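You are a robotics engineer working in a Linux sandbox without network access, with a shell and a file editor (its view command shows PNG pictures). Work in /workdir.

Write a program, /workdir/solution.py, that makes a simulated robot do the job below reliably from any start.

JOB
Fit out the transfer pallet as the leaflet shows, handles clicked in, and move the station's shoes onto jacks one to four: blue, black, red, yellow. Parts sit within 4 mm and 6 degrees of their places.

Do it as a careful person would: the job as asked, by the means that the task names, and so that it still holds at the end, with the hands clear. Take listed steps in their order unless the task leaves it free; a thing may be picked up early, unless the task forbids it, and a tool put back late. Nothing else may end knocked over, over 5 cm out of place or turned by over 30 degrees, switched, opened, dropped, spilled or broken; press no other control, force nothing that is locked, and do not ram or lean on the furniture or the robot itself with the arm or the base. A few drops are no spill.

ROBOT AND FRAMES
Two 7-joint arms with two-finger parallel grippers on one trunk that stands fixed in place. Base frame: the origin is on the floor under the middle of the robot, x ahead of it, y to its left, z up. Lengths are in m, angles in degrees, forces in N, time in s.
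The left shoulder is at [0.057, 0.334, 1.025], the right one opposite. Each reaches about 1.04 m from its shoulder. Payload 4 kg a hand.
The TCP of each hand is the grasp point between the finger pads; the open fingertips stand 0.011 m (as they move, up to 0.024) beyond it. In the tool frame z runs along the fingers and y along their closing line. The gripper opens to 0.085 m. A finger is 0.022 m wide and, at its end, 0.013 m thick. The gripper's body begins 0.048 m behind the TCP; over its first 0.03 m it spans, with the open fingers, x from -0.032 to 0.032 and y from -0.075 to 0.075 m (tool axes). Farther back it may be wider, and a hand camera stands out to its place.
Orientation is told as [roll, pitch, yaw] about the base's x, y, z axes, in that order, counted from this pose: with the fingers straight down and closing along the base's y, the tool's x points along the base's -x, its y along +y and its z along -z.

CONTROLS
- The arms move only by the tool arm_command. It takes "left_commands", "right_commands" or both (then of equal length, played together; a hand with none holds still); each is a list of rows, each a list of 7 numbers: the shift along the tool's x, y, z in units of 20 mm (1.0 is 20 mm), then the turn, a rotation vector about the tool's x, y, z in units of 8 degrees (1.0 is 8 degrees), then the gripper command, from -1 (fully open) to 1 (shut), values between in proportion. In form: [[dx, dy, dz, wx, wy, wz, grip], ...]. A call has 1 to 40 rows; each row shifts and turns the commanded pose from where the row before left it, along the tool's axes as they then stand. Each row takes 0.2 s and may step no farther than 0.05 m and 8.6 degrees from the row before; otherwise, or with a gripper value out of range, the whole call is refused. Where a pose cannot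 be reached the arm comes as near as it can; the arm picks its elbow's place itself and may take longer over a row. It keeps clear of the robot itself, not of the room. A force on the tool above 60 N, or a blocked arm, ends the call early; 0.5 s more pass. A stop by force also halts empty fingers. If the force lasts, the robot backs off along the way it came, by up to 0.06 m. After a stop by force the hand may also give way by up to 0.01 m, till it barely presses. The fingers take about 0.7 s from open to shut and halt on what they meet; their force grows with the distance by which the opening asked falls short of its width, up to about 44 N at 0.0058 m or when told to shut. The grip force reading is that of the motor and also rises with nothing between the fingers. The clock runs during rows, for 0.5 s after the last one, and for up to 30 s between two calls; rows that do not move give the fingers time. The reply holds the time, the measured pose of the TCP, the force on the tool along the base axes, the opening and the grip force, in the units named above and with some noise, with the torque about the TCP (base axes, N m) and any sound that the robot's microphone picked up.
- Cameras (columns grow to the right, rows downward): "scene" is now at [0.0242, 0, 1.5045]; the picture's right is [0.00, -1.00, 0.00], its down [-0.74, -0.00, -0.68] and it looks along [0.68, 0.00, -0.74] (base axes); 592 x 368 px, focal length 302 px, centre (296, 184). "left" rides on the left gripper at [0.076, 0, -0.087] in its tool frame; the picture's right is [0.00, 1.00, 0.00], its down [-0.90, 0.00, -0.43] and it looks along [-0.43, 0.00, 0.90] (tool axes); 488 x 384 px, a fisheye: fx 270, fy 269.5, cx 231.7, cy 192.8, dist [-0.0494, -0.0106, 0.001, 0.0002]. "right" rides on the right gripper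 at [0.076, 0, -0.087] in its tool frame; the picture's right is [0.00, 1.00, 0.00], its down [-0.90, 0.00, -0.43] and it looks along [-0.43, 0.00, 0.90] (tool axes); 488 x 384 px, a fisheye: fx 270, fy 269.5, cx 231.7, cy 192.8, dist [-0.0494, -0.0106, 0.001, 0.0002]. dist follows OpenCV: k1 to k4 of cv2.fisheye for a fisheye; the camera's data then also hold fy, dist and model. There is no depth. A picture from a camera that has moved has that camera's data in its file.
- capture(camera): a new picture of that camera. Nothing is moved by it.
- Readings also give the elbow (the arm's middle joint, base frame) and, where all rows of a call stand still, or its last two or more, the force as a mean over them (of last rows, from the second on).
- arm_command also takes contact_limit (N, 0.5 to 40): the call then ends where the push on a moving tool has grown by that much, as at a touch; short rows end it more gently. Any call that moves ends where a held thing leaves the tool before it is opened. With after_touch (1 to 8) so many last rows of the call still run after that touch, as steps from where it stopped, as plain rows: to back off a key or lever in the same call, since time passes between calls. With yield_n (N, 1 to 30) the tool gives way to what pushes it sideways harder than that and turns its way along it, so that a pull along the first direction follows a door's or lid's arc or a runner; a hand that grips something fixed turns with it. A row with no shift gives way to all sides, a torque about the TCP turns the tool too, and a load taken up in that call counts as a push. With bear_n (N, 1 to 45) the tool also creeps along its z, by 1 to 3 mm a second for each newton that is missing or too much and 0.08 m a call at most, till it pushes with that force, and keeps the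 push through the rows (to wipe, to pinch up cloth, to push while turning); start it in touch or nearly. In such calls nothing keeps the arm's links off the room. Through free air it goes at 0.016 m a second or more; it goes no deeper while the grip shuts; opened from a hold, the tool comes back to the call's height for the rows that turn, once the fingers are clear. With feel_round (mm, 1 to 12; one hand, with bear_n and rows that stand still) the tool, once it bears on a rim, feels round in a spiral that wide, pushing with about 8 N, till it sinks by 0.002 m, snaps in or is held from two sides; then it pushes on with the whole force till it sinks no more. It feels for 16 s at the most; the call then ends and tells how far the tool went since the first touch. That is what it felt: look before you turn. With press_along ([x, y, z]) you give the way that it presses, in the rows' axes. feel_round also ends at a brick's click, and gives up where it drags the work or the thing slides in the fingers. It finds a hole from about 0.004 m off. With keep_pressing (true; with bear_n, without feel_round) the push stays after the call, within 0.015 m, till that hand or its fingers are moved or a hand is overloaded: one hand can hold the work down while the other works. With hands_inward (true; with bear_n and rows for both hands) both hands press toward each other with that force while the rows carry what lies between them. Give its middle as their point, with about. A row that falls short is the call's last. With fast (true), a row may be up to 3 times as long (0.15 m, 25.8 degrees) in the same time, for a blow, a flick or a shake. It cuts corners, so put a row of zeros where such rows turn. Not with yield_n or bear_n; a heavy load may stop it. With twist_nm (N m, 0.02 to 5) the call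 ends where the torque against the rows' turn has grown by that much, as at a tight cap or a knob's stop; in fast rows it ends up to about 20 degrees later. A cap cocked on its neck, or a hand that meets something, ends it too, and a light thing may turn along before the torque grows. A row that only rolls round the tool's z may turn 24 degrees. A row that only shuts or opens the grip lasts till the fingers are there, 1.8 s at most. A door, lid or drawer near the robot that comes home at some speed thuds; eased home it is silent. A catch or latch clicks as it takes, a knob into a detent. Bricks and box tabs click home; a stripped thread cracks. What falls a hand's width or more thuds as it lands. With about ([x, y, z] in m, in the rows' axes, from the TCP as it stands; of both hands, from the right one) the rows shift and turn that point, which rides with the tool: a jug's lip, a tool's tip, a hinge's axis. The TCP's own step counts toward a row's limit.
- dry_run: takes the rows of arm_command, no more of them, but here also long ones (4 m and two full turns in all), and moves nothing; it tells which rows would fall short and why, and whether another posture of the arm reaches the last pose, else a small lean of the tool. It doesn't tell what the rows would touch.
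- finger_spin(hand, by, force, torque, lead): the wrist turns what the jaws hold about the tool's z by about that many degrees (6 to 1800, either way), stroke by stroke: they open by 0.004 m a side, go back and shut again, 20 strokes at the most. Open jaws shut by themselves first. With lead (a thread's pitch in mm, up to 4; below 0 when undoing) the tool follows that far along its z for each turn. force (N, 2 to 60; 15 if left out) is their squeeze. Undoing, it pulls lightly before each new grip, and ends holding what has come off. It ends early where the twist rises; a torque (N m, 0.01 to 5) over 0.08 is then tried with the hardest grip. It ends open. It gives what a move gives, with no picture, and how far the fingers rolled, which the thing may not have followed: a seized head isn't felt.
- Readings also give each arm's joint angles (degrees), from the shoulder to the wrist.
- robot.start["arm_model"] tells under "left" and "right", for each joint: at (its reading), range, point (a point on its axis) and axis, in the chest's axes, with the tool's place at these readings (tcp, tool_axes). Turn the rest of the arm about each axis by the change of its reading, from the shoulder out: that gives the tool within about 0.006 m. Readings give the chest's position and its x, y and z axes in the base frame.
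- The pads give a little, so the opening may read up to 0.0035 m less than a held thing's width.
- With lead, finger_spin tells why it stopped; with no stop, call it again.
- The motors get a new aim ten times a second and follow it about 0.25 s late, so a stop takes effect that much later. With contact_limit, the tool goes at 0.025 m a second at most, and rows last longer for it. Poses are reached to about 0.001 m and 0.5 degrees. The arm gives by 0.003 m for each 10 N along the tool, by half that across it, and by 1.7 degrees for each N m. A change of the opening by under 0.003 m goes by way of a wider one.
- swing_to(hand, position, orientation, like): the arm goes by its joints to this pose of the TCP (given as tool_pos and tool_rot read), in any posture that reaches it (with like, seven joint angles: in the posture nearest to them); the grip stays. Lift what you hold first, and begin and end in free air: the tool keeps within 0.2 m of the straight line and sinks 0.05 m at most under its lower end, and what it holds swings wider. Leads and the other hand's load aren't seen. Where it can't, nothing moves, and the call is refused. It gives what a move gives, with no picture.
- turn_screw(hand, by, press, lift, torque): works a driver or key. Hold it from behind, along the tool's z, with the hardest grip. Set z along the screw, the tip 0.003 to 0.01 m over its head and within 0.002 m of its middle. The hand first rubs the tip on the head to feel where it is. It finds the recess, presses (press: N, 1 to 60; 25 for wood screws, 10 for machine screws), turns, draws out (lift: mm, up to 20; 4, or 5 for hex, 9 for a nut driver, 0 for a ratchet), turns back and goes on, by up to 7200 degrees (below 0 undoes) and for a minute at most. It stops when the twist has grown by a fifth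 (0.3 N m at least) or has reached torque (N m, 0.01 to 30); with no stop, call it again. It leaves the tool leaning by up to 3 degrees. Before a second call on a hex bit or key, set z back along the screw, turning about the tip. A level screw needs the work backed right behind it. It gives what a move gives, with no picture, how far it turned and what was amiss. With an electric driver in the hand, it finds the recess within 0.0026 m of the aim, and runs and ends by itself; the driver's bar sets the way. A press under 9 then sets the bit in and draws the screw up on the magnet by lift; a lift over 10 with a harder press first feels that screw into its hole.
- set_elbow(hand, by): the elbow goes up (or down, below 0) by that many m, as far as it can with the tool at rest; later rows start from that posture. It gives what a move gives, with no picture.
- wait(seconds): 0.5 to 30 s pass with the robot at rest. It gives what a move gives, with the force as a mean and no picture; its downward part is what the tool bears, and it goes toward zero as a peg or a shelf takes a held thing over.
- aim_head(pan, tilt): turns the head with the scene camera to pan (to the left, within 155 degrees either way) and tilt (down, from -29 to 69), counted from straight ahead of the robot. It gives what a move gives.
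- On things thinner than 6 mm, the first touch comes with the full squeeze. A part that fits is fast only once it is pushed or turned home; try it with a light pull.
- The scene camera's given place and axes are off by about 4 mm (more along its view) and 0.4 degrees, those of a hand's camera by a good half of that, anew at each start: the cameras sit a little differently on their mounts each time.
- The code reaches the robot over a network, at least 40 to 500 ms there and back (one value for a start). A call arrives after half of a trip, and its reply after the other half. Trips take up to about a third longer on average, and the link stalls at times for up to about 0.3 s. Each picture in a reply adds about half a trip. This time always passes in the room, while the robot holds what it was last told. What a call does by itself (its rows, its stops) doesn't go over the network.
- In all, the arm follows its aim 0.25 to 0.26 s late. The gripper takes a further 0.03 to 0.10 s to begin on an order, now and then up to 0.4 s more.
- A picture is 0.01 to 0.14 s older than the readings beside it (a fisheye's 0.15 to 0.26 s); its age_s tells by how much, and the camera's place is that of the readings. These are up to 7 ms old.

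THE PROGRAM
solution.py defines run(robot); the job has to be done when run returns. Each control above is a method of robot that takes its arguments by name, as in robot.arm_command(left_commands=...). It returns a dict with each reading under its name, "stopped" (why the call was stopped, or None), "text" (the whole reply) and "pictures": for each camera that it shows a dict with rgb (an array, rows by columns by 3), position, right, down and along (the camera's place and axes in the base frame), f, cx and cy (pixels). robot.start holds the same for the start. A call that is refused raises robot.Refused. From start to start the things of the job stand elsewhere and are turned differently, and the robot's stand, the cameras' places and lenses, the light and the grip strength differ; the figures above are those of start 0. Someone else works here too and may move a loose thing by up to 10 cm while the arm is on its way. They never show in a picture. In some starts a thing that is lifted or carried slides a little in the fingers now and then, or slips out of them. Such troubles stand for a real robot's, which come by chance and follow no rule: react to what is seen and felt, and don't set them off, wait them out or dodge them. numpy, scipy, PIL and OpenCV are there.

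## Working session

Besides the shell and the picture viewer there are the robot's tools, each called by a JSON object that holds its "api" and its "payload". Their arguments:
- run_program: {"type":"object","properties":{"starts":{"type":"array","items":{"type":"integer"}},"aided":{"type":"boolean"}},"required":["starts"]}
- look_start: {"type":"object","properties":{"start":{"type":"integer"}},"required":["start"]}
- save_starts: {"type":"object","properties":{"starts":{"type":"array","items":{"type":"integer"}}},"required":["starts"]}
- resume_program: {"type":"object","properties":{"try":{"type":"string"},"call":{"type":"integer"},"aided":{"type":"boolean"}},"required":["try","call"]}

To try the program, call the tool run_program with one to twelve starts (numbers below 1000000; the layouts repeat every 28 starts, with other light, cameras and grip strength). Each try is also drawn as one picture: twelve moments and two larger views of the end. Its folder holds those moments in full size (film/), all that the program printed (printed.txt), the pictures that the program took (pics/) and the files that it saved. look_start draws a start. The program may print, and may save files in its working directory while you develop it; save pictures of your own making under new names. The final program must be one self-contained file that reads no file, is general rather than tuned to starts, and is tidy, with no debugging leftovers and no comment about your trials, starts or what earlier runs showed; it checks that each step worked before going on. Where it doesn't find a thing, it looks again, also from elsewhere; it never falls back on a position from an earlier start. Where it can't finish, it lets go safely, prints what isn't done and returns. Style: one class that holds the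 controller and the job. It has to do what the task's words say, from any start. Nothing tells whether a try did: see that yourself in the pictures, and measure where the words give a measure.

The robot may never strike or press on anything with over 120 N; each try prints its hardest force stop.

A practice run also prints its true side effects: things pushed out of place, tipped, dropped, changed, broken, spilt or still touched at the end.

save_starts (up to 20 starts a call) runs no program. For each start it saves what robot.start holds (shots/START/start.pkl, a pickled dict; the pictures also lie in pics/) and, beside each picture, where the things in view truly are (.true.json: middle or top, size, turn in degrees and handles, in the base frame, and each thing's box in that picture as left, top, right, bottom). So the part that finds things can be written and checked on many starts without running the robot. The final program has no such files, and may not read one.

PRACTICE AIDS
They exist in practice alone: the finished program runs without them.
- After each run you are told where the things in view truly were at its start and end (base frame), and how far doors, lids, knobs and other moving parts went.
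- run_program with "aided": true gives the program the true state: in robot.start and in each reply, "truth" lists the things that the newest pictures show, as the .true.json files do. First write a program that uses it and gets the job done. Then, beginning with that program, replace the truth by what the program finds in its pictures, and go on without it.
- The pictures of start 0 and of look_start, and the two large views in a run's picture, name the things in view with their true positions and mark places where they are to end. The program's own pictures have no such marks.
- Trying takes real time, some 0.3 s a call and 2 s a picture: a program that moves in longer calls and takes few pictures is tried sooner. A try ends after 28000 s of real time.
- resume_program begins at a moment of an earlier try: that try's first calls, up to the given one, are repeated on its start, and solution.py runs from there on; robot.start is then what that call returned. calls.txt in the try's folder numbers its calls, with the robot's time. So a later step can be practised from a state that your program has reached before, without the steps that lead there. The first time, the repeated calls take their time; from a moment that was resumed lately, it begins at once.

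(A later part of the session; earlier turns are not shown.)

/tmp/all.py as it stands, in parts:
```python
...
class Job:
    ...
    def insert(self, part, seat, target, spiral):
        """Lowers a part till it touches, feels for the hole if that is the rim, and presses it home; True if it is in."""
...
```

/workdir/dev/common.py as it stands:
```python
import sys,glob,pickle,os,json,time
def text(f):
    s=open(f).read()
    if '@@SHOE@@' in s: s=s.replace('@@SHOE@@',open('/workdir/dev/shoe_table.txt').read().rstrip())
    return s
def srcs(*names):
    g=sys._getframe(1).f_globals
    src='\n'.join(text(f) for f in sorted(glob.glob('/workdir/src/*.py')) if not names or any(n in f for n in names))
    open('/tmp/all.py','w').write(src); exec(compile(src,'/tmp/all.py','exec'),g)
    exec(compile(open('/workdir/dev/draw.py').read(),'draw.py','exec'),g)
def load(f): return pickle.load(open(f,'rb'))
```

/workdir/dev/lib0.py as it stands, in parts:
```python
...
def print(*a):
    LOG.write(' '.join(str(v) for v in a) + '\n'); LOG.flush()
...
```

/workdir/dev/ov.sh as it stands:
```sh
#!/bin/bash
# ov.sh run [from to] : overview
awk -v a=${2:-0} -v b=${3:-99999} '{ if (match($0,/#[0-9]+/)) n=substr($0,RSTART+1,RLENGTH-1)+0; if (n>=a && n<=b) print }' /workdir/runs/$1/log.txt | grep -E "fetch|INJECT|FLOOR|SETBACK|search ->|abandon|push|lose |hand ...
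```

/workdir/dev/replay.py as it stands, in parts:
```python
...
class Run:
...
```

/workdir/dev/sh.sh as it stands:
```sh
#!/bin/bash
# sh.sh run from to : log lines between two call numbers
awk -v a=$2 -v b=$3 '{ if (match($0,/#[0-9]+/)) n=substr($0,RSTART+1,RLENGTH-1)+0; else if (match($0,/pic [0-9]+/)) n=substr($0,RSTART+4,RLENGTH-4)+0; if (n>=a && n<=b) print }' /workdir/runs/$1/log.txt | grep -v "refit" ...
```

{"api": "run_program", "payload": {"starts": [211,212,214,215,216,217,218,219,220,221], "aided": true}}

```text
start 211: the program ran to its end; ended at 1016 s after 563 calls; force stops 0; side effects: none; picture: runs/025_start211/film.png
truly, at the start (base frame, m): jack post middle [0.551, 0.275, 0.774], turned 26.0 degrees; toe rest middle [0.525, -0.004, 0.788], turned -157.0 degrees; jack post middle [0.554, 0.17, 0.774], turned -180.0 degrees; toe rest middle [0.542, -0.251, 0.788], turned -169.0 degrees; jack post middle [0.536, -0.092, 0.774], turned -15.0 degrees; toe rest middle [0.634, -0.226, 0.788], turned 89.0 degrees; jack post middle [0.63, 0.073, 0.774], turned -171.0 degrees; toe rest middle [0.552, -0.192, 0.788], turned 37.0 degrees; small lasted shoe middle [0.699, 0.381, 0.772], turned -177.0 degrees; small lasted shoe middle [0.759, 0.231, 0.828], turned 180.0 degrees; small lasted shoe middle [0.759, 0.143, 0.828], turned 180.0 degrees; small lasted shoe middle [0.759, 0.055, 0.828], turned 180.0 degrees; pallet handle middle [0.593, -0.255, 0.774], turned 0.0 degrees; pallet handle middle [0.593, -0.38, 0.774], turned 0.0 degrees; transfer pallet middle [0.76, -0.245, 0.752], turned -90.0 degrees
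truly, at the end (base frame, m): jack post middle [0.818, -0.113, 0.784], turned 90.0 degrees; toe rest middle [0.701, -0.113, 0.798], turned -90.0 degrees; toe rest middle [0.702, -0.377, 0.798], turned 89.0 degrees; jack post middle [0.818, -0.377, 0.784], turned -89.0 degrees; toe rest middle [0.702, -0.288, 0.798], turned -90.0 degrees; jack post middle [0.818, -0.289, 0.784], turned 90.0 degrees; toe rest middle [0.702, -0.201, 0.798], turned 90.0 degrees; small lasted shoe middle [0.759, -0.287, 0.841], turned 180.0 degrees; small lasted shoe middle [0.759, -0.11, 0.841], turned 179.0 degrees; small lasted shoe middle [0.759, -0.374, 0.841], turned 179.0 degrees; small lasted shoe middle [0.759, -0.199, 0.841], turned -180.0 degrees; pallet handle middle [0.76, -0.048, 0.781], turned -90.0 degrees; pallet handle middle [0.76, -0.442, 0.781], turned 90.0 degrees; scrap tray middle [0.645, 0.9, 0.755], turned -90.0 degrees
Setback: the black has left the right hand
The pallet is fitted out.

start 212: the program ran to its end; ended at 1068 s after 552 calls; force stops 0; side effects: none; picture: runs/025_start212/film.png
truly, at the start (base frame, m): jack post middle [0.581, 0.438, 0.774], turned -156.0 degrees; toe rest middle [0.542, -0.281, 0.788], turned -16.0 degrees; jack post middle [0.554, 0.268, 0.774], turned -161.0 degrees; toe rest middle [0.638, -0.078, 0.788], turned -34.0 degrees; jack post middle [0.546, 0.055, 0.774], turned -13.0 degrees; toe rest middle [0.529, 0.165, 0.788], turned 88.0 degrees; jack post middle [0.634, 0.041, 0.774], turned -176.0 degrees; toe rest middle [0.536, -0.355, 0.788], turned -115.0 degrees; small lasted shoe middle [0.841, 0.435, 0.765], turned -63.0 degrees; small lasted shoe middle [0.759, 0.231,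 0.828], turned 180.0 degrees; small lasted shoe middle [0.759, 0.143, 0.828], turned 180.0 degrees; small lasted shoe middle [0.759, 0.055, 0.828], turned 180.0 degrees; pallet handle middle [0.593, -0.255, 0.774], turned 0.0 degrees; pallet handle middle [0.593, -0.38, 0.774], turned 0.0 degrees
truly, at the end (base frame, m): jack post middle [0.818, -0.113, 0.784], turned 90.0 degrees; toe rest middle [0.702, -0.288, 0.798], turned 90.0 degrees; toe rest middle [0.701, -0.201, 0.798], turned 90.0 degrees; jack post middle [0.818, -0.289, 0.784], turned -92.0 degrees; toe rest middle [0.701, -0.112, 0.798], turned 90.0 degrees; jack post middle [0.817, -0.377, 0.784], turned -91.0 degrees; toe rest middle [0.702, -0.376, 0.798], turned 90.0 degrees; small lasted shoe middle [0.759, -0.283, 0.841], turned 175.0 degrees; small lasted shoe middle [0.759, -0.11, 0.841], turned 179.0 degrees; small lasted shoe middle [0.759, -0.373, 0.841], turned 178.0 degrees; small lasted shoe middle [0.759, -0.199, 0.841], turned 180.0 degrees; pallet handle middle [0.76, -0.048, 0.781], turned 90.0 degrees; pallet handle middle [0.76, -0.442, 0.781], turned -90.0 degrees; scrap tray middle [0.645, 0.9, 0.755], turned -90.0 degrees
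The pallet is fitted out.

start 214: the program ran to its end; ended at 1193 s after 536 calls; force stops 0; side effects: none; picture: runs/025_start214/film.png
truly, at the start (base frame, m): jack post middle [0.705, 0.417, 0.774], turned 143.0 degrees; toe rest middle [0.643, -0.035, 0.788], turned 98.0 degrees; jack post middle [0.593, 0.23, 0.778], turned -90.0 degrees; toe rest middle [0.558, 0.023, 0.788], turned 99.0 degrees; jack post middle [0.593, 0.16, 0.778], turned -90.0 degrees; toe rest middle [0.551, -0.15, 0.788], turned 64.0 degrees; jack post middle [0.593, 0.09, 0.778], turned -90.0 degrees; toe rest middle [0.618, -0.519, 0.788], turned 124.0 degrees; small lasted shoe middle [0.759, 0.319, 0.828], turned 180.0 degrees; small lasted shoe middle [0.759, 0.231, 0.828], turned 180.0 degrees; small lasted shoe middle [0.759, 0.143, 0.828], turned 180.0 degrees; small lasted shoe middle [0.759, 0.055, 0.828], turned 180.0 degrees; pallet handle middle [0.593, -0.255, 0.774], turned 0.0 degrees; pallet handle middle [0.593, -0.38, 0.774], turned 0.0 degrees; transfer pallet middle [0.76, -0.245, 0.752], turned -90.0 degrees
truly, at the end (base frame, m): jack post middle [0.818, -0.113, 0.784], turned -90.0 degrees; toe rest middle [0.702, -0.201, 0.798], turned 90.0 degrees; toe rest middle [0.702, -0.113, 0.798], turned -90.0 degrees; jack post middle [0.818, -0.288, 0.784], turned -90.0 degrees; toe rest middle [0.702, -0.288, 0.798], turned 90.0 degrees; jack post middle [0.818, -0.377, 0.784], turned 90.0 degrees; toe rest middle [0.702, -0.376, 0.798], turned 90.0 degrees; small lasted shoe middle [0.759, -0.285, 0.841], turned 179.0 degrees; small lasted shoe middle [0.759, -0.113, 0.841], turned -179.0 degrees; small lasted shoe middle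 [0.759, -0.374, 0.841], turned 179.0 degrees; small lasted shoe middle [0.759, -0.196, 0.841], turned 177.0 degrees; pallet handle middle [0.76, -0.048, 0.781], turned -90.0 degrees; pallet handle middle [0.76, -0.442, 0.781], turned 90.0 degrees; scrap tray middle [0.645, 0.9, 0.755], turned -90.0 degrees
Setback: the post is not where it was
Setback: the blue has slid in the fingers
The pallet is fitted out.

start 215: the program ran to its end; ended at 1423 s after 610 calls; force stops 0; side effects: none; picture: runs/025_start215/film.png
truly, at the start (base frame, m): jack post middle [0.565, 0.367, 0.774], turned -65.0 degrees; toe rest middle [0.527, -0.012, 0.788], turned -133.0 degrees; jack post middle [0.532, 0.196, 0.774], turned -12.0 degrees; toe rest middle [0.532, -0.061, 0.788], turned -1.0 degrees; jack post middle [0.593, 0.11, 0.778], turned -90.0 degrees; toe rest middle [0.629, -0.089, 0.788], turned -120.0 degrees; jack post middle [0.593, 0.04, 0.778], turned -90.0 degrees; toe rest middle [0.517, -0.302, 0.788], turned 72.0 degrees; small lasted shoe middle [0.734, 0.349, 0.782], turned -48.0 degrees; small lasted shoe middle [0.759, 0.181, 0.828], turned 180.0 degrees; small lasted shoe middle [0.759, 0.093, 0.828], turned 180.0 degrees; small lasted shoe middle [0.759, 0.005, 0.828], turned 180.0 degrees; pallet handle middle [0.593, -0.305, 0.774], turned 0.0 degrees; pallet handle middle [0.593, -0.43, 0.774], turned 0.0 degrees; transfer pallet middle [0.76, -0.295, 0.752], turned -90.0 degrees
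truly, at the end (base frame, m): jack post middle [0.818, -0.163, 0.784], turned -89.0 degrees; toe rest middle [0.702, -0.163, 0.798], turned -90.0 degrees; jack post middle [0.818, -0.251, 0.784], turned -90.0 degrees; toe rest middle [0.702, -0.251, 0.798], turned 90.0 degrees; jack post middle [0.818, -0.339, 0.784], turned -90.0 degrees; toe rest middle [0.702, -0.427, 0.798], turned 90.0 degrees; jack post middle [0.818, -0.427, 0.784], turned -90.0 degrees; toe rest middle [0.702, -0.339, 0.798], turned -90.0 degrees; small lasted shoe middle [0.759, -0.336, 0.841], turned 179.0 degrees; small lasted shoe middle [0.758, -0.163, 0.841], turned -178.0 degrees; small lasted shoe middle [0.759, -0.424, 0.841], turned 179.0 degrees; small lasted shoe middle [0.759, -0.25, 0.841], turned -179.0 degrees; pallet handle middle [0.76, -0.098, 0.781], turned 90.0 degrees; pallet handle middle [0.76, -0.492, 0.781], turned 90.0 degrees; scrap tray middle [0.645, 0.85, 0.755], turned -90.0 degrees
Setback: the rest has left the right hand
Setback: the left hand met something on its way to the red
Setback: the yellow has slid in the fingers
The pallet is fitted out.

start 216: the program ran to its end; ended at 1306 s after 610 calls; force stops 0; side effects: none; picture: runs/025_start216/film.png
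truly, at the start (base frame, m): jack post middle [0.548, 0.395, 0.774], turned -130.0 degrees; toe rest middle [0.544, -0.142, 0.788], turned 29.0 degrees; jack post middle [0.593, 0.33, 0.778], turned -90.0 degrees; toe rest middle [0.534, 0.07, 0.788], turned 92.0 degrees; jack post middle [0.543, 0.237, 0.774], turned -77.0 degrees; toe rest middle [0.639, -0.131, 0.788], turned 115.0 degrees; jack post middle [0.637, 0.084, 0.774], turned 0.0 degrees; toe rest middle [0.544, -0.25, 0.788], turned 135.0 degrees; small lasted shoe middle [0.759, 0.419, 0.828], turned 180.0 degrees; small lasted shoe middle [0.759, 0.331, 0.828], turned 180.0 degrees; small lasted shoe middle [0.759, 0.243, 0.828], turned 180.0 degrees; small lasted shoe middle [0.759, 0.155, 0.828], turned 180.0 degrees; pallet handle middle [0.593, -0.155, 0.774], turned 0.0 degrees; pallet handle middle [0.593, -0.28, 0.774], turned 0.0 degrees; transfer pallet middle [0.76, -0.145, 0.752], turned -90.0 degrees
truly, at the end (base frame, m): jack post middle [0.818, -0.013, 0.784], turned 91.0 degrees; toe rest middle [0.702, -0.189, 0.798], turned 89.0 degrees; toe rest middle [0.702, -0.014, 0.798], turned 90.0 degrees; toe rest middle [0.704, -0.101, 0.798], turned 90.0 degrees; jack post middle [0.818, -0.277, 0.784], turned -90.0 degrees; toe rest middle [0.702, -0.277, 0.798], turned -89.0 degrees; small lasted shoe middle [0.759, -0.186, 0.841], turned 179.0 degrees; small lasted shoe middle [0.759, -0.012, 0.841], turned 180.0 degrees; small lasted shoe middle [0.759, -0.273, 0.841], turned 178.0 degrees; small lasted shoe middle [0.759, -0.098, 0.841], turned 179.0 degrees; pallet handle middle [0.76, 0.052, 0.781], turned 90.0 degrees; pallet handle middle [0.76, -0.342, 0.781], turned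 -90.0 degrees
Setback: the post has left the right hand
Setback: the post does not go into its place
The pallet is fitted out.

start 217: the program ran to its end; ended at 3744 s after 1493 calls; force stops 0; side effects: none; picture: runs/025_start217/film.png
truly, at the start (base frame, m): jack post middle [0.552, 0.228, 0.774], turned -175.0 degrees; toe rest middle [0.531, 0.058, 0.788], turned -103.0 degrees; jack post middle [0.604, 0.365, 0.774], turned 54.0 degrees; toe rest middle [0.54, -0.189, 0.788], turned 91.0 degrees; jack post middle [0.593, 0.16, 0.778], turned -90.0 degrees; toe rest middle [0.636, -0.037, 0.788], turned 26.0 degrees; jack post middle [0.593, 0.09, 0.778], turned -90.0 degrees; toe rest middle [0.634, -0.324, 0.788], turned 66.0 degrees; small lasted shoe middle [0.726, 0.402, 0.772], turned -171.0 degrees; small lasted shoe middle [0.759, 0.231, 0.828], turned 180.0 degrees; small lasted shoe middle [0.759, 0.143, 0.828], turned 180.0 degrees; small lasted shoe middle [0.759, 0.055, 0.828], turned 180.0 degrees; pallet handle middle [0.593, -0.255, 0.774], turned 0.0 degrees; pallet handle middle [0.593, -0.38, 0.774], turned 0.0 degrees; transfer pallet middle [0.76, -0.245, 0.752], turned -90.0 degrees
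truly, at the end (base frame, m): toe rest middle [0.702, -0.113, 0.798], turned -90.0 degrees; jack post middle [0.818, -0.113, 0.784], turned 90.0 degrees; toe rest middle [0.703, -0.289, 0.798], turned 91.0 degrees; jack post middle [0.818, -0.289, 0.784], turned -89.0 degrees; toe rest middle [0.701, -0.201, 0.798], turned 90.0 degrees; jack post middle [0.818, -0.377, 0.784], turned -91.0 degrees; toe rest middle [0.702, -0.377, 0.798], turned -90.0 degrees; small lasted shoe middle [0.76, -0.289, 0.841], turned -178.0 degrees; small lasted shoe middle [0.759, -0.113, 0.841], turned -179.0 degrees; small lasted shoe middle [0.759, -0.375, 0.841], turned 180.0 degrees; small lasted shoe middle [0.759, -0.199, 0.841], turned -179.0 degrees; pallet handle middle [0.76, -0.048, 0.781], turned -90.0 degrees; pallet handle middle [0.76, -0.442, 0.781], turned -90.0 degrees; scrap tray middle [0.645, 0.9, 0.755], turned -90.0 degrees
Setback: the post has left the right hand
Setback: the left hand met something on its way to the post
Setback: the black has left the left hand
Setback: the black has left the left hand
Setback: the right hand did not shut on the handle
Setback: the handle does not go into its place
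Setback: the right hand did not shut on the handle
Setback: the right hand did not shut on the handle
Setback: something near the red has moved
Setback: something near the post has moved
The pallet is fitted out.

start 218: the program ran to its end; ended at 2477 s after 937 calls; force stops 1, the hardest at 65 N; side effects: pl rest2 on the floor; pl post3 on the floor; picture: runs/025_start218/film.png
truly, at the start (base frame, m): jack post middle [0.637, 0.323, 0.774], turned 109.0 degrees; toe rest middle [0.546, -0.079, 0.788], turned 33.0 degrees; jack post middle [0.548, 0.112, 0.774], turned 111.0 degrees; toe rest middle [0.516, -0.182, 0.788], turned 79.0 degrees; jack post middle [0.555, 0.329, 0.774], turned -74.0 degrees; toe rest middle [0.515, -0.015, 0.788], turned -79.0 degrees; jack post middle [0.593, -0.01, 0.778], turned -90.0 degrees; toe rest middle [0.533, 0.035, 0.788], turned -23.0 degrees; small lasted shoe middle [0.759, 0.364, 0.765], turned 15.0 degrees; small lasted shoe middle [0.759, 0.131, 0.828], turned 180.0 degrees; small lasted shoe middle [0.759, 0.043, 0.828], turned 180.0 degrees; small lasted shoe middle [0.759, -0.045, 0.828], turned 180.0 degrees; pallet handle middle [0.593, -0.355, 0.774], turned 0.0 degrees; pallet handle middle [0.593, -0.48, 0.774], turned 0.0 degrees; transfer pallet middle [0.76, -0.345, 0.752], turned -90.0 degrees
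truly, at the end (base frame, m): jack post middle [0.818, -0.302, 0.784], turned -91.0 degrees; toe rest middle [0.702, -0.301, 0.798], turned 90.0 degrees; jack post middle [0.818, -0.389, 0.784], turned 89.0 degrees; toe rest middle [0.702, -0.389, 0.798], turned -90.0 degrees; toe rest middle [0.367, -0.429, 0.006], turned 80.0 degrees; jack post middle [0.315, 0.184, 0.016], turned 164.0 degrees; toe rest middle [0.702, -0.213, 0.798], turned 91.0 degrees; small lasted shoe middle [0.759, -0.386, 0.841], turned 178.0 degrees; small lasted shoe middle [0.759, -0.211, 0.841], turned 179.0 degrees; small lasted shoe middle [0.919, -0.526, 0.777], turned 176.0 degrees; small lasted shoe middle [0.759, -0.299, 0.841], turned 180.0 degrees; pallet handle middle [0.76, -0.148, 0.781], turned 90.0 degrees; pallet handle middle [0.76, -0.542, 0.781], turned 90.0 degrees; scrap tray middle [0.645, 0.8, 0.755], turned -90.0 degrees
Setback: the post has left the right hand
Setback: the rest has shifted
Setback: the post has shifted
Setback: the post has shifted
Setback: the right hand did not shut on the post
Setback: the post is not where it was
Setback: the black has left the right hand
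Setback: the yellow has left the left hand
Not done: post at -132 mm from the middle; rest at -132 mm from the middle; yellow at -132 mm from the middle

start 219: the program ran to its end; ended at 1009 s after 531 calls; force stops 0; side effects: none; picture: runs/025_start219/film.png
truly, at the start (base frame, m): jack post middle [0.566, 0.356, 0.774], turned 116.0 degrees; toe rest middle [0.548, -0.14, 0.788], turned -150.0 degrees; jack post middle [0.593, 0.18, 0.778], turned -90.0 degrees; toe rest middle [0.634, -0.324, 0.788], turned -175.0 degrees; jack post middle [0.636, 0.246, 0.774], turned 90.0 degrees; toe rest middle [0.551, -0.357, 0.788], turned 83.0 degrees; jack post middle [0.551, 0.006, 0.774], turned -22.0 degrees; toe rest middle [0.552, -0.231, 0.788], turned -41.0 degrees; small lasted shoe middle [0.693, 0.365, 0.772], turned -179.0 degrees; small lasted shoe middle [0.759, 0.181, 0.828], turned 180.0 degrees; small lasted shoe middle [0.759, 0.093, 0.828], turned 180.0 degrees; small lasted shoe middle [0.759, 0.005, 0.828], turned 180.0 degrees; pallet handle middle [0.593, -0.305, 0.774], turned 0.0 degrees; pallet handle middle [0.593, -0.43, 0.774], turned 0.0 degrees; transfer pallet middle [0.76, -0.295, 0.752], turned -90.0 degrees
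truly, at the end (base frame, m): jack post middle [0.818, -0.163, 0.784], turned 89.0 degrees; toe rest middle [0.701, -0.163, 0.798], turned -90.0 degrees; jack post middle [0.818, -0.339, 0.784], turned -90.0 degrees; toe rest middle [0.702, -0.34, 0.798], turned 90.0 degrees; toe rest middle [0.701, -0.427, 0.798], turned -90.0 degrees; jack post middle [0.818, -0.427, 0.784], turned -90.0 degrees; toe rest middle [0.702, -0.251, 0.798], turned 90.0 degrees; small lasted shoe middle [0.759, -0.337, 0.841], turned 180.0 degrees; small lasted shoe middle [0.759, -0.162, 0.841], turned 180.0 degrees; small lasted shoe middle [0.759, -0.425, 0.841], turned 179.0 degrees; small lasted shoe middle [0.759, -0.248, 0.841], turned 179.0 degrees; pallet handle middle [0.76, -0.098, 0.781], turned 90.0 degrees; pallet handle middle [0.76, -0.492, 0.781], turned 90.0 degrees; scrap tray middle [0.645, 0.85, 0.755], turned -90.0 degrees
The pallet is fitted out.

start 220: the program ran to its end; ended at 1116 s after 611 calls; force stops 0; side effects: none; picture: runs/025_start220/film.png
truly, at the start (base frame, m): jack post middle [0.544, 0.06, 0.774], turned -171.0 degrees; toe rest middle [0.547, -0.034, 0.788], turned 13.0 degrees; jack post middle [0.559, 0.467, 0.774], turned -22.0 degrees; toe rest middle [0.634, -0.244, 0.788], turned -25.0 degrees; jack post middle [0.541, 0.222, 0.774], turned -32.0 degrees; toe rest middle [0.551, -0.288, 0.788], turned -141.0 degrees; jack post middle [0.593, 0.14, 0.778], turned -90.0 degrees; toe rest middle [0.527, -0.197, 0.788], turned 5.0 degrees; small lasted shoe middle [0.772, 0.445, 0.772], turned 172.0 degrees; small lasted shoe middle [0.759, 0.281, 0.828], turned 180.0 degrees; small lasted shoe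 middle [0.759, 0.193, 0.828], turned 180.0 degrees; small lasted shoe middle [0.759, 0.105, 0.828], turned 180.0 degrees; pallet handle middle [0.593, -0.205, 0.774], turned 0.0 degrees; pallet handle middle [0.593, -0.33, 0.774], turned 0.0 degrees; transfer pallet middle [0.76, -0.195, 0.752], turned -90.0 degrees
truly, at the end (base frame, m): jack post middle [0.817, -0.327, 0.784], turned 90.0 degrees; toe rest middle [0.702, -0.063, 0.798], turned 89.0 degrees; jack post middle [0.818, -0.063, 0.784], turned -89.0 degrees; toe rest middle [0.701, -0.239, 0.798], turned 90.0 degrees; toe rest middle [0.702, -0.326, 0.798], turned -90.0 degrees; jack post middle [0.818, -0.24, 0.784], turned -91.0 degrees; toe rest middle [0.702, -0.151, 0.798], turned 89.0 degrees; small lasted shoe middle [0.758, -0.237, 0.841], turned 179.0 degrees; small lasted shoe middle [0.758, -0.062, 0.841], turned -180.0 degrees; small lasted shoe middle [0.758, -0.323, 0.841], turned 179.0 degrees; small lasted shoe middle [0.759, -0.15, 0.841], turned 180.0 degrees; pallet handle middle [0.76, 0.002, 0.781], turned 90.0 degrees; pallet handle middle [0.76, -0.392, 0.781], turned -90.0 degrees
Setback: the left hand did not get where it was sent
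The pallet is fitted out.

start 221: the program ran to its end; ended at 883 s after 463 calls; force stops 0; side effects: none; picture: runs/025_start221/film.png
truly, at the start (base frame, m): jack post middle [0.542, 0.26, 0.774], turned -168.0 degrees; toe rest middle [0.629, -0.1, 0.788], turned -126.0 degrees; jack post middle [0.629, 0.439, 0.774], turned 89.0 degrees; toe rest middle [0.636, -0.246, 0.788], turned -21.0 degrees; jack post middle [0.593, 0.16, 0.778], turned -90.0 degrees; toe rest middle [0.535, 0.091, 0.788], turned 95.0 degrees; jack post middle [0.593, 0.09, 0.778], turned -90.0 degrees; toe rest middle [0.523, 0.034, 0.788], turned 16.0 degrees; small lasted shoe middle [0.759, 0.319, 0.828], turned 180.0 degrees; small lasted shoe middle [0.759, 0.231, 0.828], turned 180.0 degrees; small lasted shoe middle [0.759, 0.143, 0.828], turned 180.0 degrees; small lasted shoe middle [0.759, 0.055, 0.828], turned 180.0 degrees; pallet handle middle [0.593, -0.255, 0.774], turned 0.0 degrees; pallet handle middle [0.593, -0.38, 0.774], turned 0.0 degrees; transfer pallet middle [0.76, -0.245, 0.752], turned -90.0 degrees
truly, at the end (base frame, m): toe rest middle [0.702, -0.289, 0.798], turned -91.0 degrees; jack post middle [0.818, -0.112, 0.784], turned -90.0 degrees; toe rest middle [0.703, -0.377, 0.798], turned -89.0 degrees; jack post middle [0.818, -0.289, 0.784], turned -90.0 degrees; toe rest middle [0.702, -0.113, 0.798], turned 89.0 degrees; jack post middle [0.817, -0.377, 0.784], turned -90.0 degrees; toe rest middle [0.702, -0.202, 0.798], turned 90.0 degrees; small lasted shoe middle [0.758, -0.288, 0.841], turned -179.0 degrees; small lasted shoe middle [0.759, -0.11, 0.841], turned 179.0 degrees; small lasted shoe middle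 [0.759, -0.374, 0.841], turned 179.0 degrees; small lasted shoe middle [0.759, -0.199, 0.841], turned 179.0 degrees; pallet handle middle [0.76, -0.048, 0.781], turned -90.0 degrees; pallet handle middle [0.76, -0.442, 0.781], turned 90.0 degrees; scrap tray middle [0.645, 0.9, 0.755], turned -90.0 degrees
The pallet is fitted out.
```

```bash
cd /workdir; for r in runs/025*; do echo $r $(grep -E "VERDICT|END" $r/log.txt | sed 's/.*blu/blu/'); done; dev/ov.sh 025_start218 0 99999 130 | grep -v "^VERD"
```

```text
runs/025_start211 blu 1/1/0 bla 1/0/0 red 1/0/0 yel 1/1/0 END calls 563 t 1016 real 1237 cpu 168
runs/025_start212 blu 1/1/0 bla 1/0/0 red 4/5/0! yel 2/2/0 END calls 552 t 1068 real 1309 cpu 181
runs/025_start214 blu 2/1/0 bla 3/3/0 red 2/1/0 yel 1/1/0 END calls 536 t 1192 real 1299 cpu 172
runs/025_start215 blu 3/2/0 bla 1/1/0 red 1/1/0 yel 1/1/0 END calls 610 t 1422 real 1496 cpu 182
runs/025_start216 blu 1/0/0 bla 1/1/0 red 1/1/0 yel 2/2/0 END calls 610 t 1306 real 1427 cpu 185
runs/025_start217 blu 2/1/0 bla 1/1/0 red 2/2/0 yel 1/0/0 END calls 1493 t 3743 real 3346 cpu 819
runs/025_start218 blu 1/1/0 bla 1/0/0 red 1/2/0 yel 89/2/0! END calls 937 t 2476 real 3418 cpu 1615
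runs/025_start219 blu 1/0/0 bla 1/1/0 red 1/0/0 yel 1/1/0 END calls 531 t 1008 real 1250 cpu 169
runs/025_start220 blu 2/0/0 bla 1/0/0 red 2/1/0 yel 3/1/0 END calls 611 t 1116 real 1432 cpu 224
runs/025_start221 blu 1/1/0 bla 1/1/0 red 2/1/0 yel 1/1/0 END calls 463 t 883 real 1080 cpu 140
#54 fetch handle [593 -480 742][-90 0 0] c0.4 right at [5 0 36] w 14 o 40 tilt 15 az -90 s0.4
#70 set_down c0.0 pallet [760 -542 750] tilt 15 az -1 s0.0
#83 fetch handle [593 -356 742][-90 0 0] c4.8 left at [-6 0 44] w 14 o 40 tilt 60 az -90 s0.8
#99 set_down c2.5 pallet [760 -149 749] tilt 60 az 0 s1.0
#110 fetch post [554 330 740][-165 0 0] c1.5 right at [-5 0 38] w 35 o 60 tilt 30 az 15 s0.8
#126 set_down c0.8 pallet [818 -213 750][180 0 0] tilt 30 az -0 s0.2
#135 fetch post [592 -10 742][180 0 0] c2.0 right at [3 0 37] w 35 o 60 tilt 15 az 180 s1.4
#148 lose post [594 -9 774][180 0 0]
SETBACK the post has left the right hand
#152 FLOOR rest
#152 FLOOR post
#163 lose rest [514 -13 740][-171 0 0]
#163 lose rest [533 36 740][66 0 0]
#163 search -> post rest|  (95s)
#192 search -> post rest|  (125s)
#207 search -> post rest|  (94s)
#235 search -> post rest|  (128s)
#249 search -> post rest|  (74s)
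#277 search -> post rest|  (127s)
#291 search -> post rest|  (90s)
#319 search -> post rest|  (106s)
#319 fetch post [548 112 740][21 0 0] c0.4 right at [3 0 37] w 35 o 60 tilt 15 az 21 s0.0
#334 set_down c0.2 pallet [818 -390 750] tilt 15 az -2 s0.1
#343 fetch post [637 324 740][-161 0 0] c4.7 left at [5 0 30] w 35 o 60 tilt 15 az -161 s0.0
#359 set_down c4.7 None [620 300 740][45 0 0] tilt 15 az 44 s0.4
#367 fetch post [620 300 740][45 0 0] c0.9 right at [9 0 31] w 35 o 60 tilt 30 az 45 s0.3
#383 set_down c0.5 pallet [817 -302 750] tilt 29 az 0 s0.3
#391 fetch rest [545 -78 740][-58 0 0] c0.3 right at [0 -5 67] w 12 o 40 tilt 15 az -148 s0.0
#406 set_down c0.3 pallet [702 -302 750] tilt 14 az -90 s0.2
#415 fetch rest [516 -182 740][-10 0 0] c0.4 right at [0 -5 67] w 12 o 40 tilt 15 az -100 s0.1
#429 set_down c0.3 pallet [702 -390 750][180 0 0] tilt 15 az 90 s0.2
#438 fetch rest [504 69 745][144 -69 49] c6.1 left at [3 0 63] w 18 o 44 tilt 16 az -82 s0.0
SETBACK the rest has shifted
#444 fetch rest [495 60 739][144 -71 49] c4.8 left at [3 0 63] w 18 o 44 tilt 14 az -89 s0.0
#458 set_down c2.1 pallet [701 -213 750][180 0 0] tilt 77 az 0 s1.4
#466 lose rest [701 -213 750][180 0 0]
#484 search -> rest| [694 -216 763][89 0 60] (69s)
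#484 fetch post [899 -397 789][-28 -49 -23] c4.0 right at [3 0 37] w 35 o 60 tilt 67 az -53 s0.8
SETBACK the post has shifted
#489 fetch post [922 -406 782][-29 -46 -24] c4.1 right at [-1 0 50] w 35 o 60 tilt 65 az -54 s1.1
SETBACK the post has shifted
#493 fetch post [916 -423 772][-38 -40 -22] c86.9 right at [-9 -11 47] w 15 o 40 tilt 56 az 38 s0.8
#493 push post [0 -100 0] c2.3 at [899 -356 813] right tilt 35 az 0 s0.1
#499 lose post [916 -493 772][-38 -40 -22]
#514 search -> rest| [919 -399 740][-15 0 0] (57s)
#514 fetch post [919 -399 740][-15 0 0] c83.9 right at [-21 0 43] w 35 o 60 tilt 36 az -15 s0.2
#525 lose post [916 -400 740][-18 0 0]
SETBACK the right hand did not shut on the post
#541 search -> rest| [607 -786 761][-17 4 -91] (40s)
#541 fetch post [607 -786 761][-17 4 -91] c13.7 right at [0 10 42] w 67 o 85 tilt 16 az -122 s0.7
#544 lose post [607 -786 761][-17 4 -91]
SETBACK the post is not where it was
#559 search -> post rest|  (63s)
#588 search -> post rest|  (95s)
#602 search -> post rest|  (86s)
#630 search -> post rest|  (113s)
#630 fetch rest [694 -216 763][89 0 60] c10.4 left at [0 -3 26] w 11 o 36 tilt 45 az -1 s0.7
#646 hand_over c5.2 at [0 3 74] w 12 o 38
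#674 set_down c0.6 pallet [702 -214 749][-180 0 0] tilt 15 az -90 s0.4
#683 fetch blue [818 129 784] c3.0 right at [-16 -1 63] w 42 o 68 tilt 40 az 4 s0.5
#698 set_down c0.6 pallet [819 -214 799] tilt 36 az -1 s0.5
#709 fetch black [819 -47 784] c1.1 right at [-28 -1 62] w 43 o 68 tilt 30 az 4 s0.0
#724 set_down c0.2 pallet [818 -302 799] tilt 29 az 2 s0.0
#725 lose black [819 -125 882][1 -1 1]
SETBACK the black has left the right hand
#740 search -> post rest| [848 -57 839][4 -17 -110] (131s)
#740 fetch yellow [817 44 783][-2 1 -1] c3.7 left at [-25 -1 56] w 43 o 68 tilt 29 az -1 s0.1
#756 set_down c3.4 station [817 129 784] tilt 29 az 4 s0.0
#763 lose yellow [835 146 889][1 -4 -2]
SETBACK the yellow has left the left hand
#778 lose black [848 -57 839][4 -17 -110]
#778 search -> post rest| [819 41 792][-6 -3 -4] (131s)
#778 fetch yellow [819 41 792][-6 -3 -4] c7.5 right at [-16 -1 63] w 42 o 68 tilt 43 az -8 s0.2
#794 abandon yellow
#796 lose yellow [989 -534 752][-4 -10 -4]
#813 search -> post rest| [987 -533 754][-4 -17 0] (103s)
#813 fetch black [860 -48 833][1 1 -129] c15.4 left at [-93 20 66] w 40 o 56 tilt 39 az -75 s0.0
#829 hand_over c8.1 at [-16 -1 55] w 43 o 69
#856 set_down c1.8 pallet [819 -301 799] tilt 9 az 2 s0.7
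#867 fetch red [714 310 752][-164 4 78] c16.4 left at [-95 5 66] w 40 o 64 tilt 18 az 54 s0.1
#883 hand_over c8.7 at [-15 0 56] w 43 o 69
#911 set_down c0.1 pallet [818 -390 799] tilt 21 az 23 s0.0
END calls 937 2476 real 3418 cpu 1615
```

```bash
cd /workdir && dev/sh.sh 025_start218 135 163 200 | head -30; grep -n "force\|Force" runs/025_start218/log.txt | grep -v "grip force" | cut -c1-250; python3 - <<'E'
import sys; sys.path.insert(0,'/workdir/dev')
import os; os.chdir('/workdir')
from replay import *
r=Run('025_start218'); print([n for n in r.looks if 135<n<165])
for n in (147,152):
  if n in r.looks:
    print(n,[(t['name'][:8],t['centre'],t['tilt']) for t in r.looks[n][9] if 'post' in t['name'] or 'rest' in t['name']])
E
```

```text
#135 t318 fetch post [592 -10 742][180 0 0] cost 2.0 right at [3 0 37] z [0.3 0 -1] y [0 -1 0] w 35 o 60 tilt 15 az 180 str 1.4
track post pic 139 m0.85 l0.98 c1.0 base [0.4 -0.3 3.2][0 0 0] T[-0.4 -0.3 1.2] y-90 t0
follow post pic 143 m0.81 l0.95 c1.0 base [1 1.2 -0.3][0 0 -0.1] T[0.6 1 0.8] y-90 t0
follow post pic 147 m0.70 l0.81 c0.9 base [0.3 -0.2 -1][0 0 -0.2] T[0.9 0.7 -0.1] y-90 t0
#147 attach -> grip force 37.5 width 35.7 bar 0.55 
#148 t347 lose post [594 -9 774][180 0 0]
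SETBACK the post has left the right hand
#148 t347 search post
#150 heard: thud, thud, thud
#152 FLOOR rest
#152 FLOOR post
#163 t370 lose rest [514 -13 740][-171 0 0]
#163 t370 lose rest [533 36 740][66 0 0]
#163 search -> post rest|  (95s)
#163 t370 search post
315:      #760 arm_command ! stopped in row 9 (left hand): the force on the tool passed its limit at 65 N (the readings are from after the stop); the commanded pose is now the measured one
[139, 143, 147, 152, 155, 158, 161, 163]
147 [('jack pos', [0.637, 0.323, 0.774], 0), ('toe rest', [0.546, -0.079, 0.788], 0), ('jack pos', [0.548, 0.112, 0.774], 0), ('toe rest', [0.516, -0.182, 0.788], 0), ('jack pos', [0.817, -0.213, 0.784], 0), ('toe rest', [0.515, -0.015, 0.788], 0), ('jack pos', [0.593, -0.01, 0.778], 0), ('toe rest', [0.533, 0.035, 0.788], 0)]
152 [('jack pos', [0.637, 0.323, 0.774], 0), ('toe rest', [0.546, -0.079, 0.788], 0), ('jack pos', [0.548, 0.112, 0.774], 0), ('toe rest', [0.516, -0.182, 0.788], 0), ('jack pos', [0.817, -0.213, 0.784], 0), ('toe rest', [0.367, -0.429, 0.006], 90), ('jack pos', [0.315, 0.184, 0.016], 77), ('toe rest', [0.55, 0.078, 0.76], 77)]
```

```bash
cd /workdir && dev/sh.sh 025_start218 740 800 220; sed -n 756,766p runs/025_start218/calls.txt
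```

```text
#740 search -> post rest| [848 -57 839][4 -17 -110] (131s)
#740 t1964 fetch yellow [817 44 783][-2 1 -1] cost 3.7 left at [-25 -1 56] z [0.5 0 -0.9] y [0.1 -1 0] w 43 o 68 tilt 29 az -1 str 0.1
track yellow pic 745 m0.84 l0.91 c0.8 base [0.2 0 3.9][-1.1 -0.4 -1.1] T[0.4 1.3 3.1] y177 t3
follow yellow pic 749 m0.72 l0.70 c0.5 base [-0.1 -1 0.1][-0.9 -0.7 0.1] T[0.4 0.3 3.2] y177 t3
follow yellow pic 753 m0.62 l0.63 c0.5 base [-0.2 -1 0.2][-0.2 -0.1 0.1] T[0.2 -0.7 3.5] y177 t3
#753 attach -> grip force 37.0 width 44.2 bar 0.50 
follow yellow pic 756 m0.67 l0.64 c0.5 pads [0.5 0.5 1.7][-0.8 1.4 -0.6] 
#756 sight_load -> [-0.4 0.9 0.9][-0.4 1.3 -1.4] T[0.2 -0.1 2.8] y178 t4 
#756 t2022 deliver yellow
#756 t2022 set_down cost 3.4 station [817 129 784][0 0 0] tilt 29 az 4 str 0.0
#757 stopped in row 7 (left hand): the arm was blocked; the commanded pose is now the measured one
#757 left n11 STOP [778.5 46.6 871.5] F[3.3 -2.6 -1.7] w42.6 
#757 t2026 unwind left [19.8, 58.6, -14.2, 49.8, 26.5, 52.3, -37.4]
#758 stopped in row 8 (left hand): the arm was blocked; the commanded pose is now the measured one
#758 left n8 STOP [777.7 45.3 874.2] F[4.7 -2.8 -3.8] w42.3 
#759 unwind -> [30.7, 63.0, 21.9, 37.2, -13.4, 64.9, -18.9] (4s)
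#760 stopped in row 9 (left hand): the force on the tool passed its limit at 65 N (the readings are from after the stop); the commanded pose is now the measured one
#760 left n11 STOP [775.9 47.7 876.9] F[2.1 -5 -0.7] w41.6 
#760 t2034 unwind left [32.4, 57.2, 23.2, 51.8, -17.7, 51.2, -13.4]
#761 stopped in row 7 (left hand): the arm was blocked; the commanded pose is now the measured one
#761 left n7 STOP [777.2 47.4 880.6] F[4.1 -2.7 -6] w41.6 
#762 unwind -> [30.0, 62.8, 22.4, 36.0, -15.1, 66.8, -16.1] 
#763 stopped in row 11 (left hand): the held thing left the tool; the commanded pose is now the measured one
#763 t2040 lose yellow [835 146 889][1 -4 -2]
SETBACK the yellow has left the left hand
#763 t2040 search yellow
#778 t2062 lose black [848 -57 839][4 -17 -110]
#778 search -> post rest| [819 41 792][-6 -3 -4] (131s)
#778 t2062 fetch yellow [819 41 792][-6 -3 -4] cost 7.5 right at [-16 -1 63] z [0.6 0 -0.8] y [0.1 -1 0] w 42 o 68 tilt 43 az -8 str 0.2
track yellow pic 783 m0.83 l0.91 c0.8 base [-0.5 -0.4 0.9][-0.8 0.4 0] T[0.1 0.1 3] y174 t6
follow yellow pic 787 m0.67 l0.66 c0.5 base [-0.3 -1.3 -0.7][-0.8 -0.5 0] T[-0.1 -1.2 2.3] y174 t6
follow yellow pic 791 m0.62 l0.66 c0.4 base [0.2 -0.2 -0.3][0.5 0.6 -0.1] T[0.1 -1.4 2] y174 t5
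#791 attach -> grip force 37.1 width 44.4 bar 0.49 
follow yellow pic 794 m0.59 l0.56 c0.5 pads [3.1 0.9 4.5][0.7 7.6 -2.1] 
#794 sight_load -> [-1.2 1.6 4.5][2.3 6.5 -0.3] T[-0.3 -0.8 3.4] y176 t11 
#794 t2120 deliver yellow
#794 t2120 abandon yellow
#796 right n36 STOP [947.1 -525.9 826.5] F[-0.2 0.3 -0.9] w44.4 3
#796 t2139 lose yellow [989 -534 752][-4 -10 -4]
#798 t2144 search yellow
756 2022.2 s capture
757 2025.5 s arm_command
758 2028.0 s arm_command
759 2030.9 s swing_to
760 2033.8 s arm_command
761 2036.0 s arm_command
762 2037.0 s swing_to
763 2040.1 s arm_command
764 2042.8 s arm_command
765 2044.7 s arm_command
766 2046.0 s wait
```

```bash
cd /workdir; ls; wc -l src/*.py; ls runs | tail -30
```

```text
dev
pics
runs
shots
solution.py
src
start0
view
   203 src/10_geometry.py
   143 src/20_models.py
   291 src/30_vision.py
   158 src/35_find.py
   110 src/40_arm.py
   165 src/45_grips.py
   375 src/50_job.py
   652 src/55_job.py
  2097 total
020_start153
021_start153
022_start155
022_start157
022_start158
022_start163
022_start164
022_start165
022_start166
022_start181
023_start157
023_start200
023_start201
023_start203
023_start204
023_start205
023_start207
023_start208
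023_start210
024_start200
025_start211
025_start212
025_start214
025_start215
025_start216
025_start217
025_start218
025_start219
025_start220
025_start221
```

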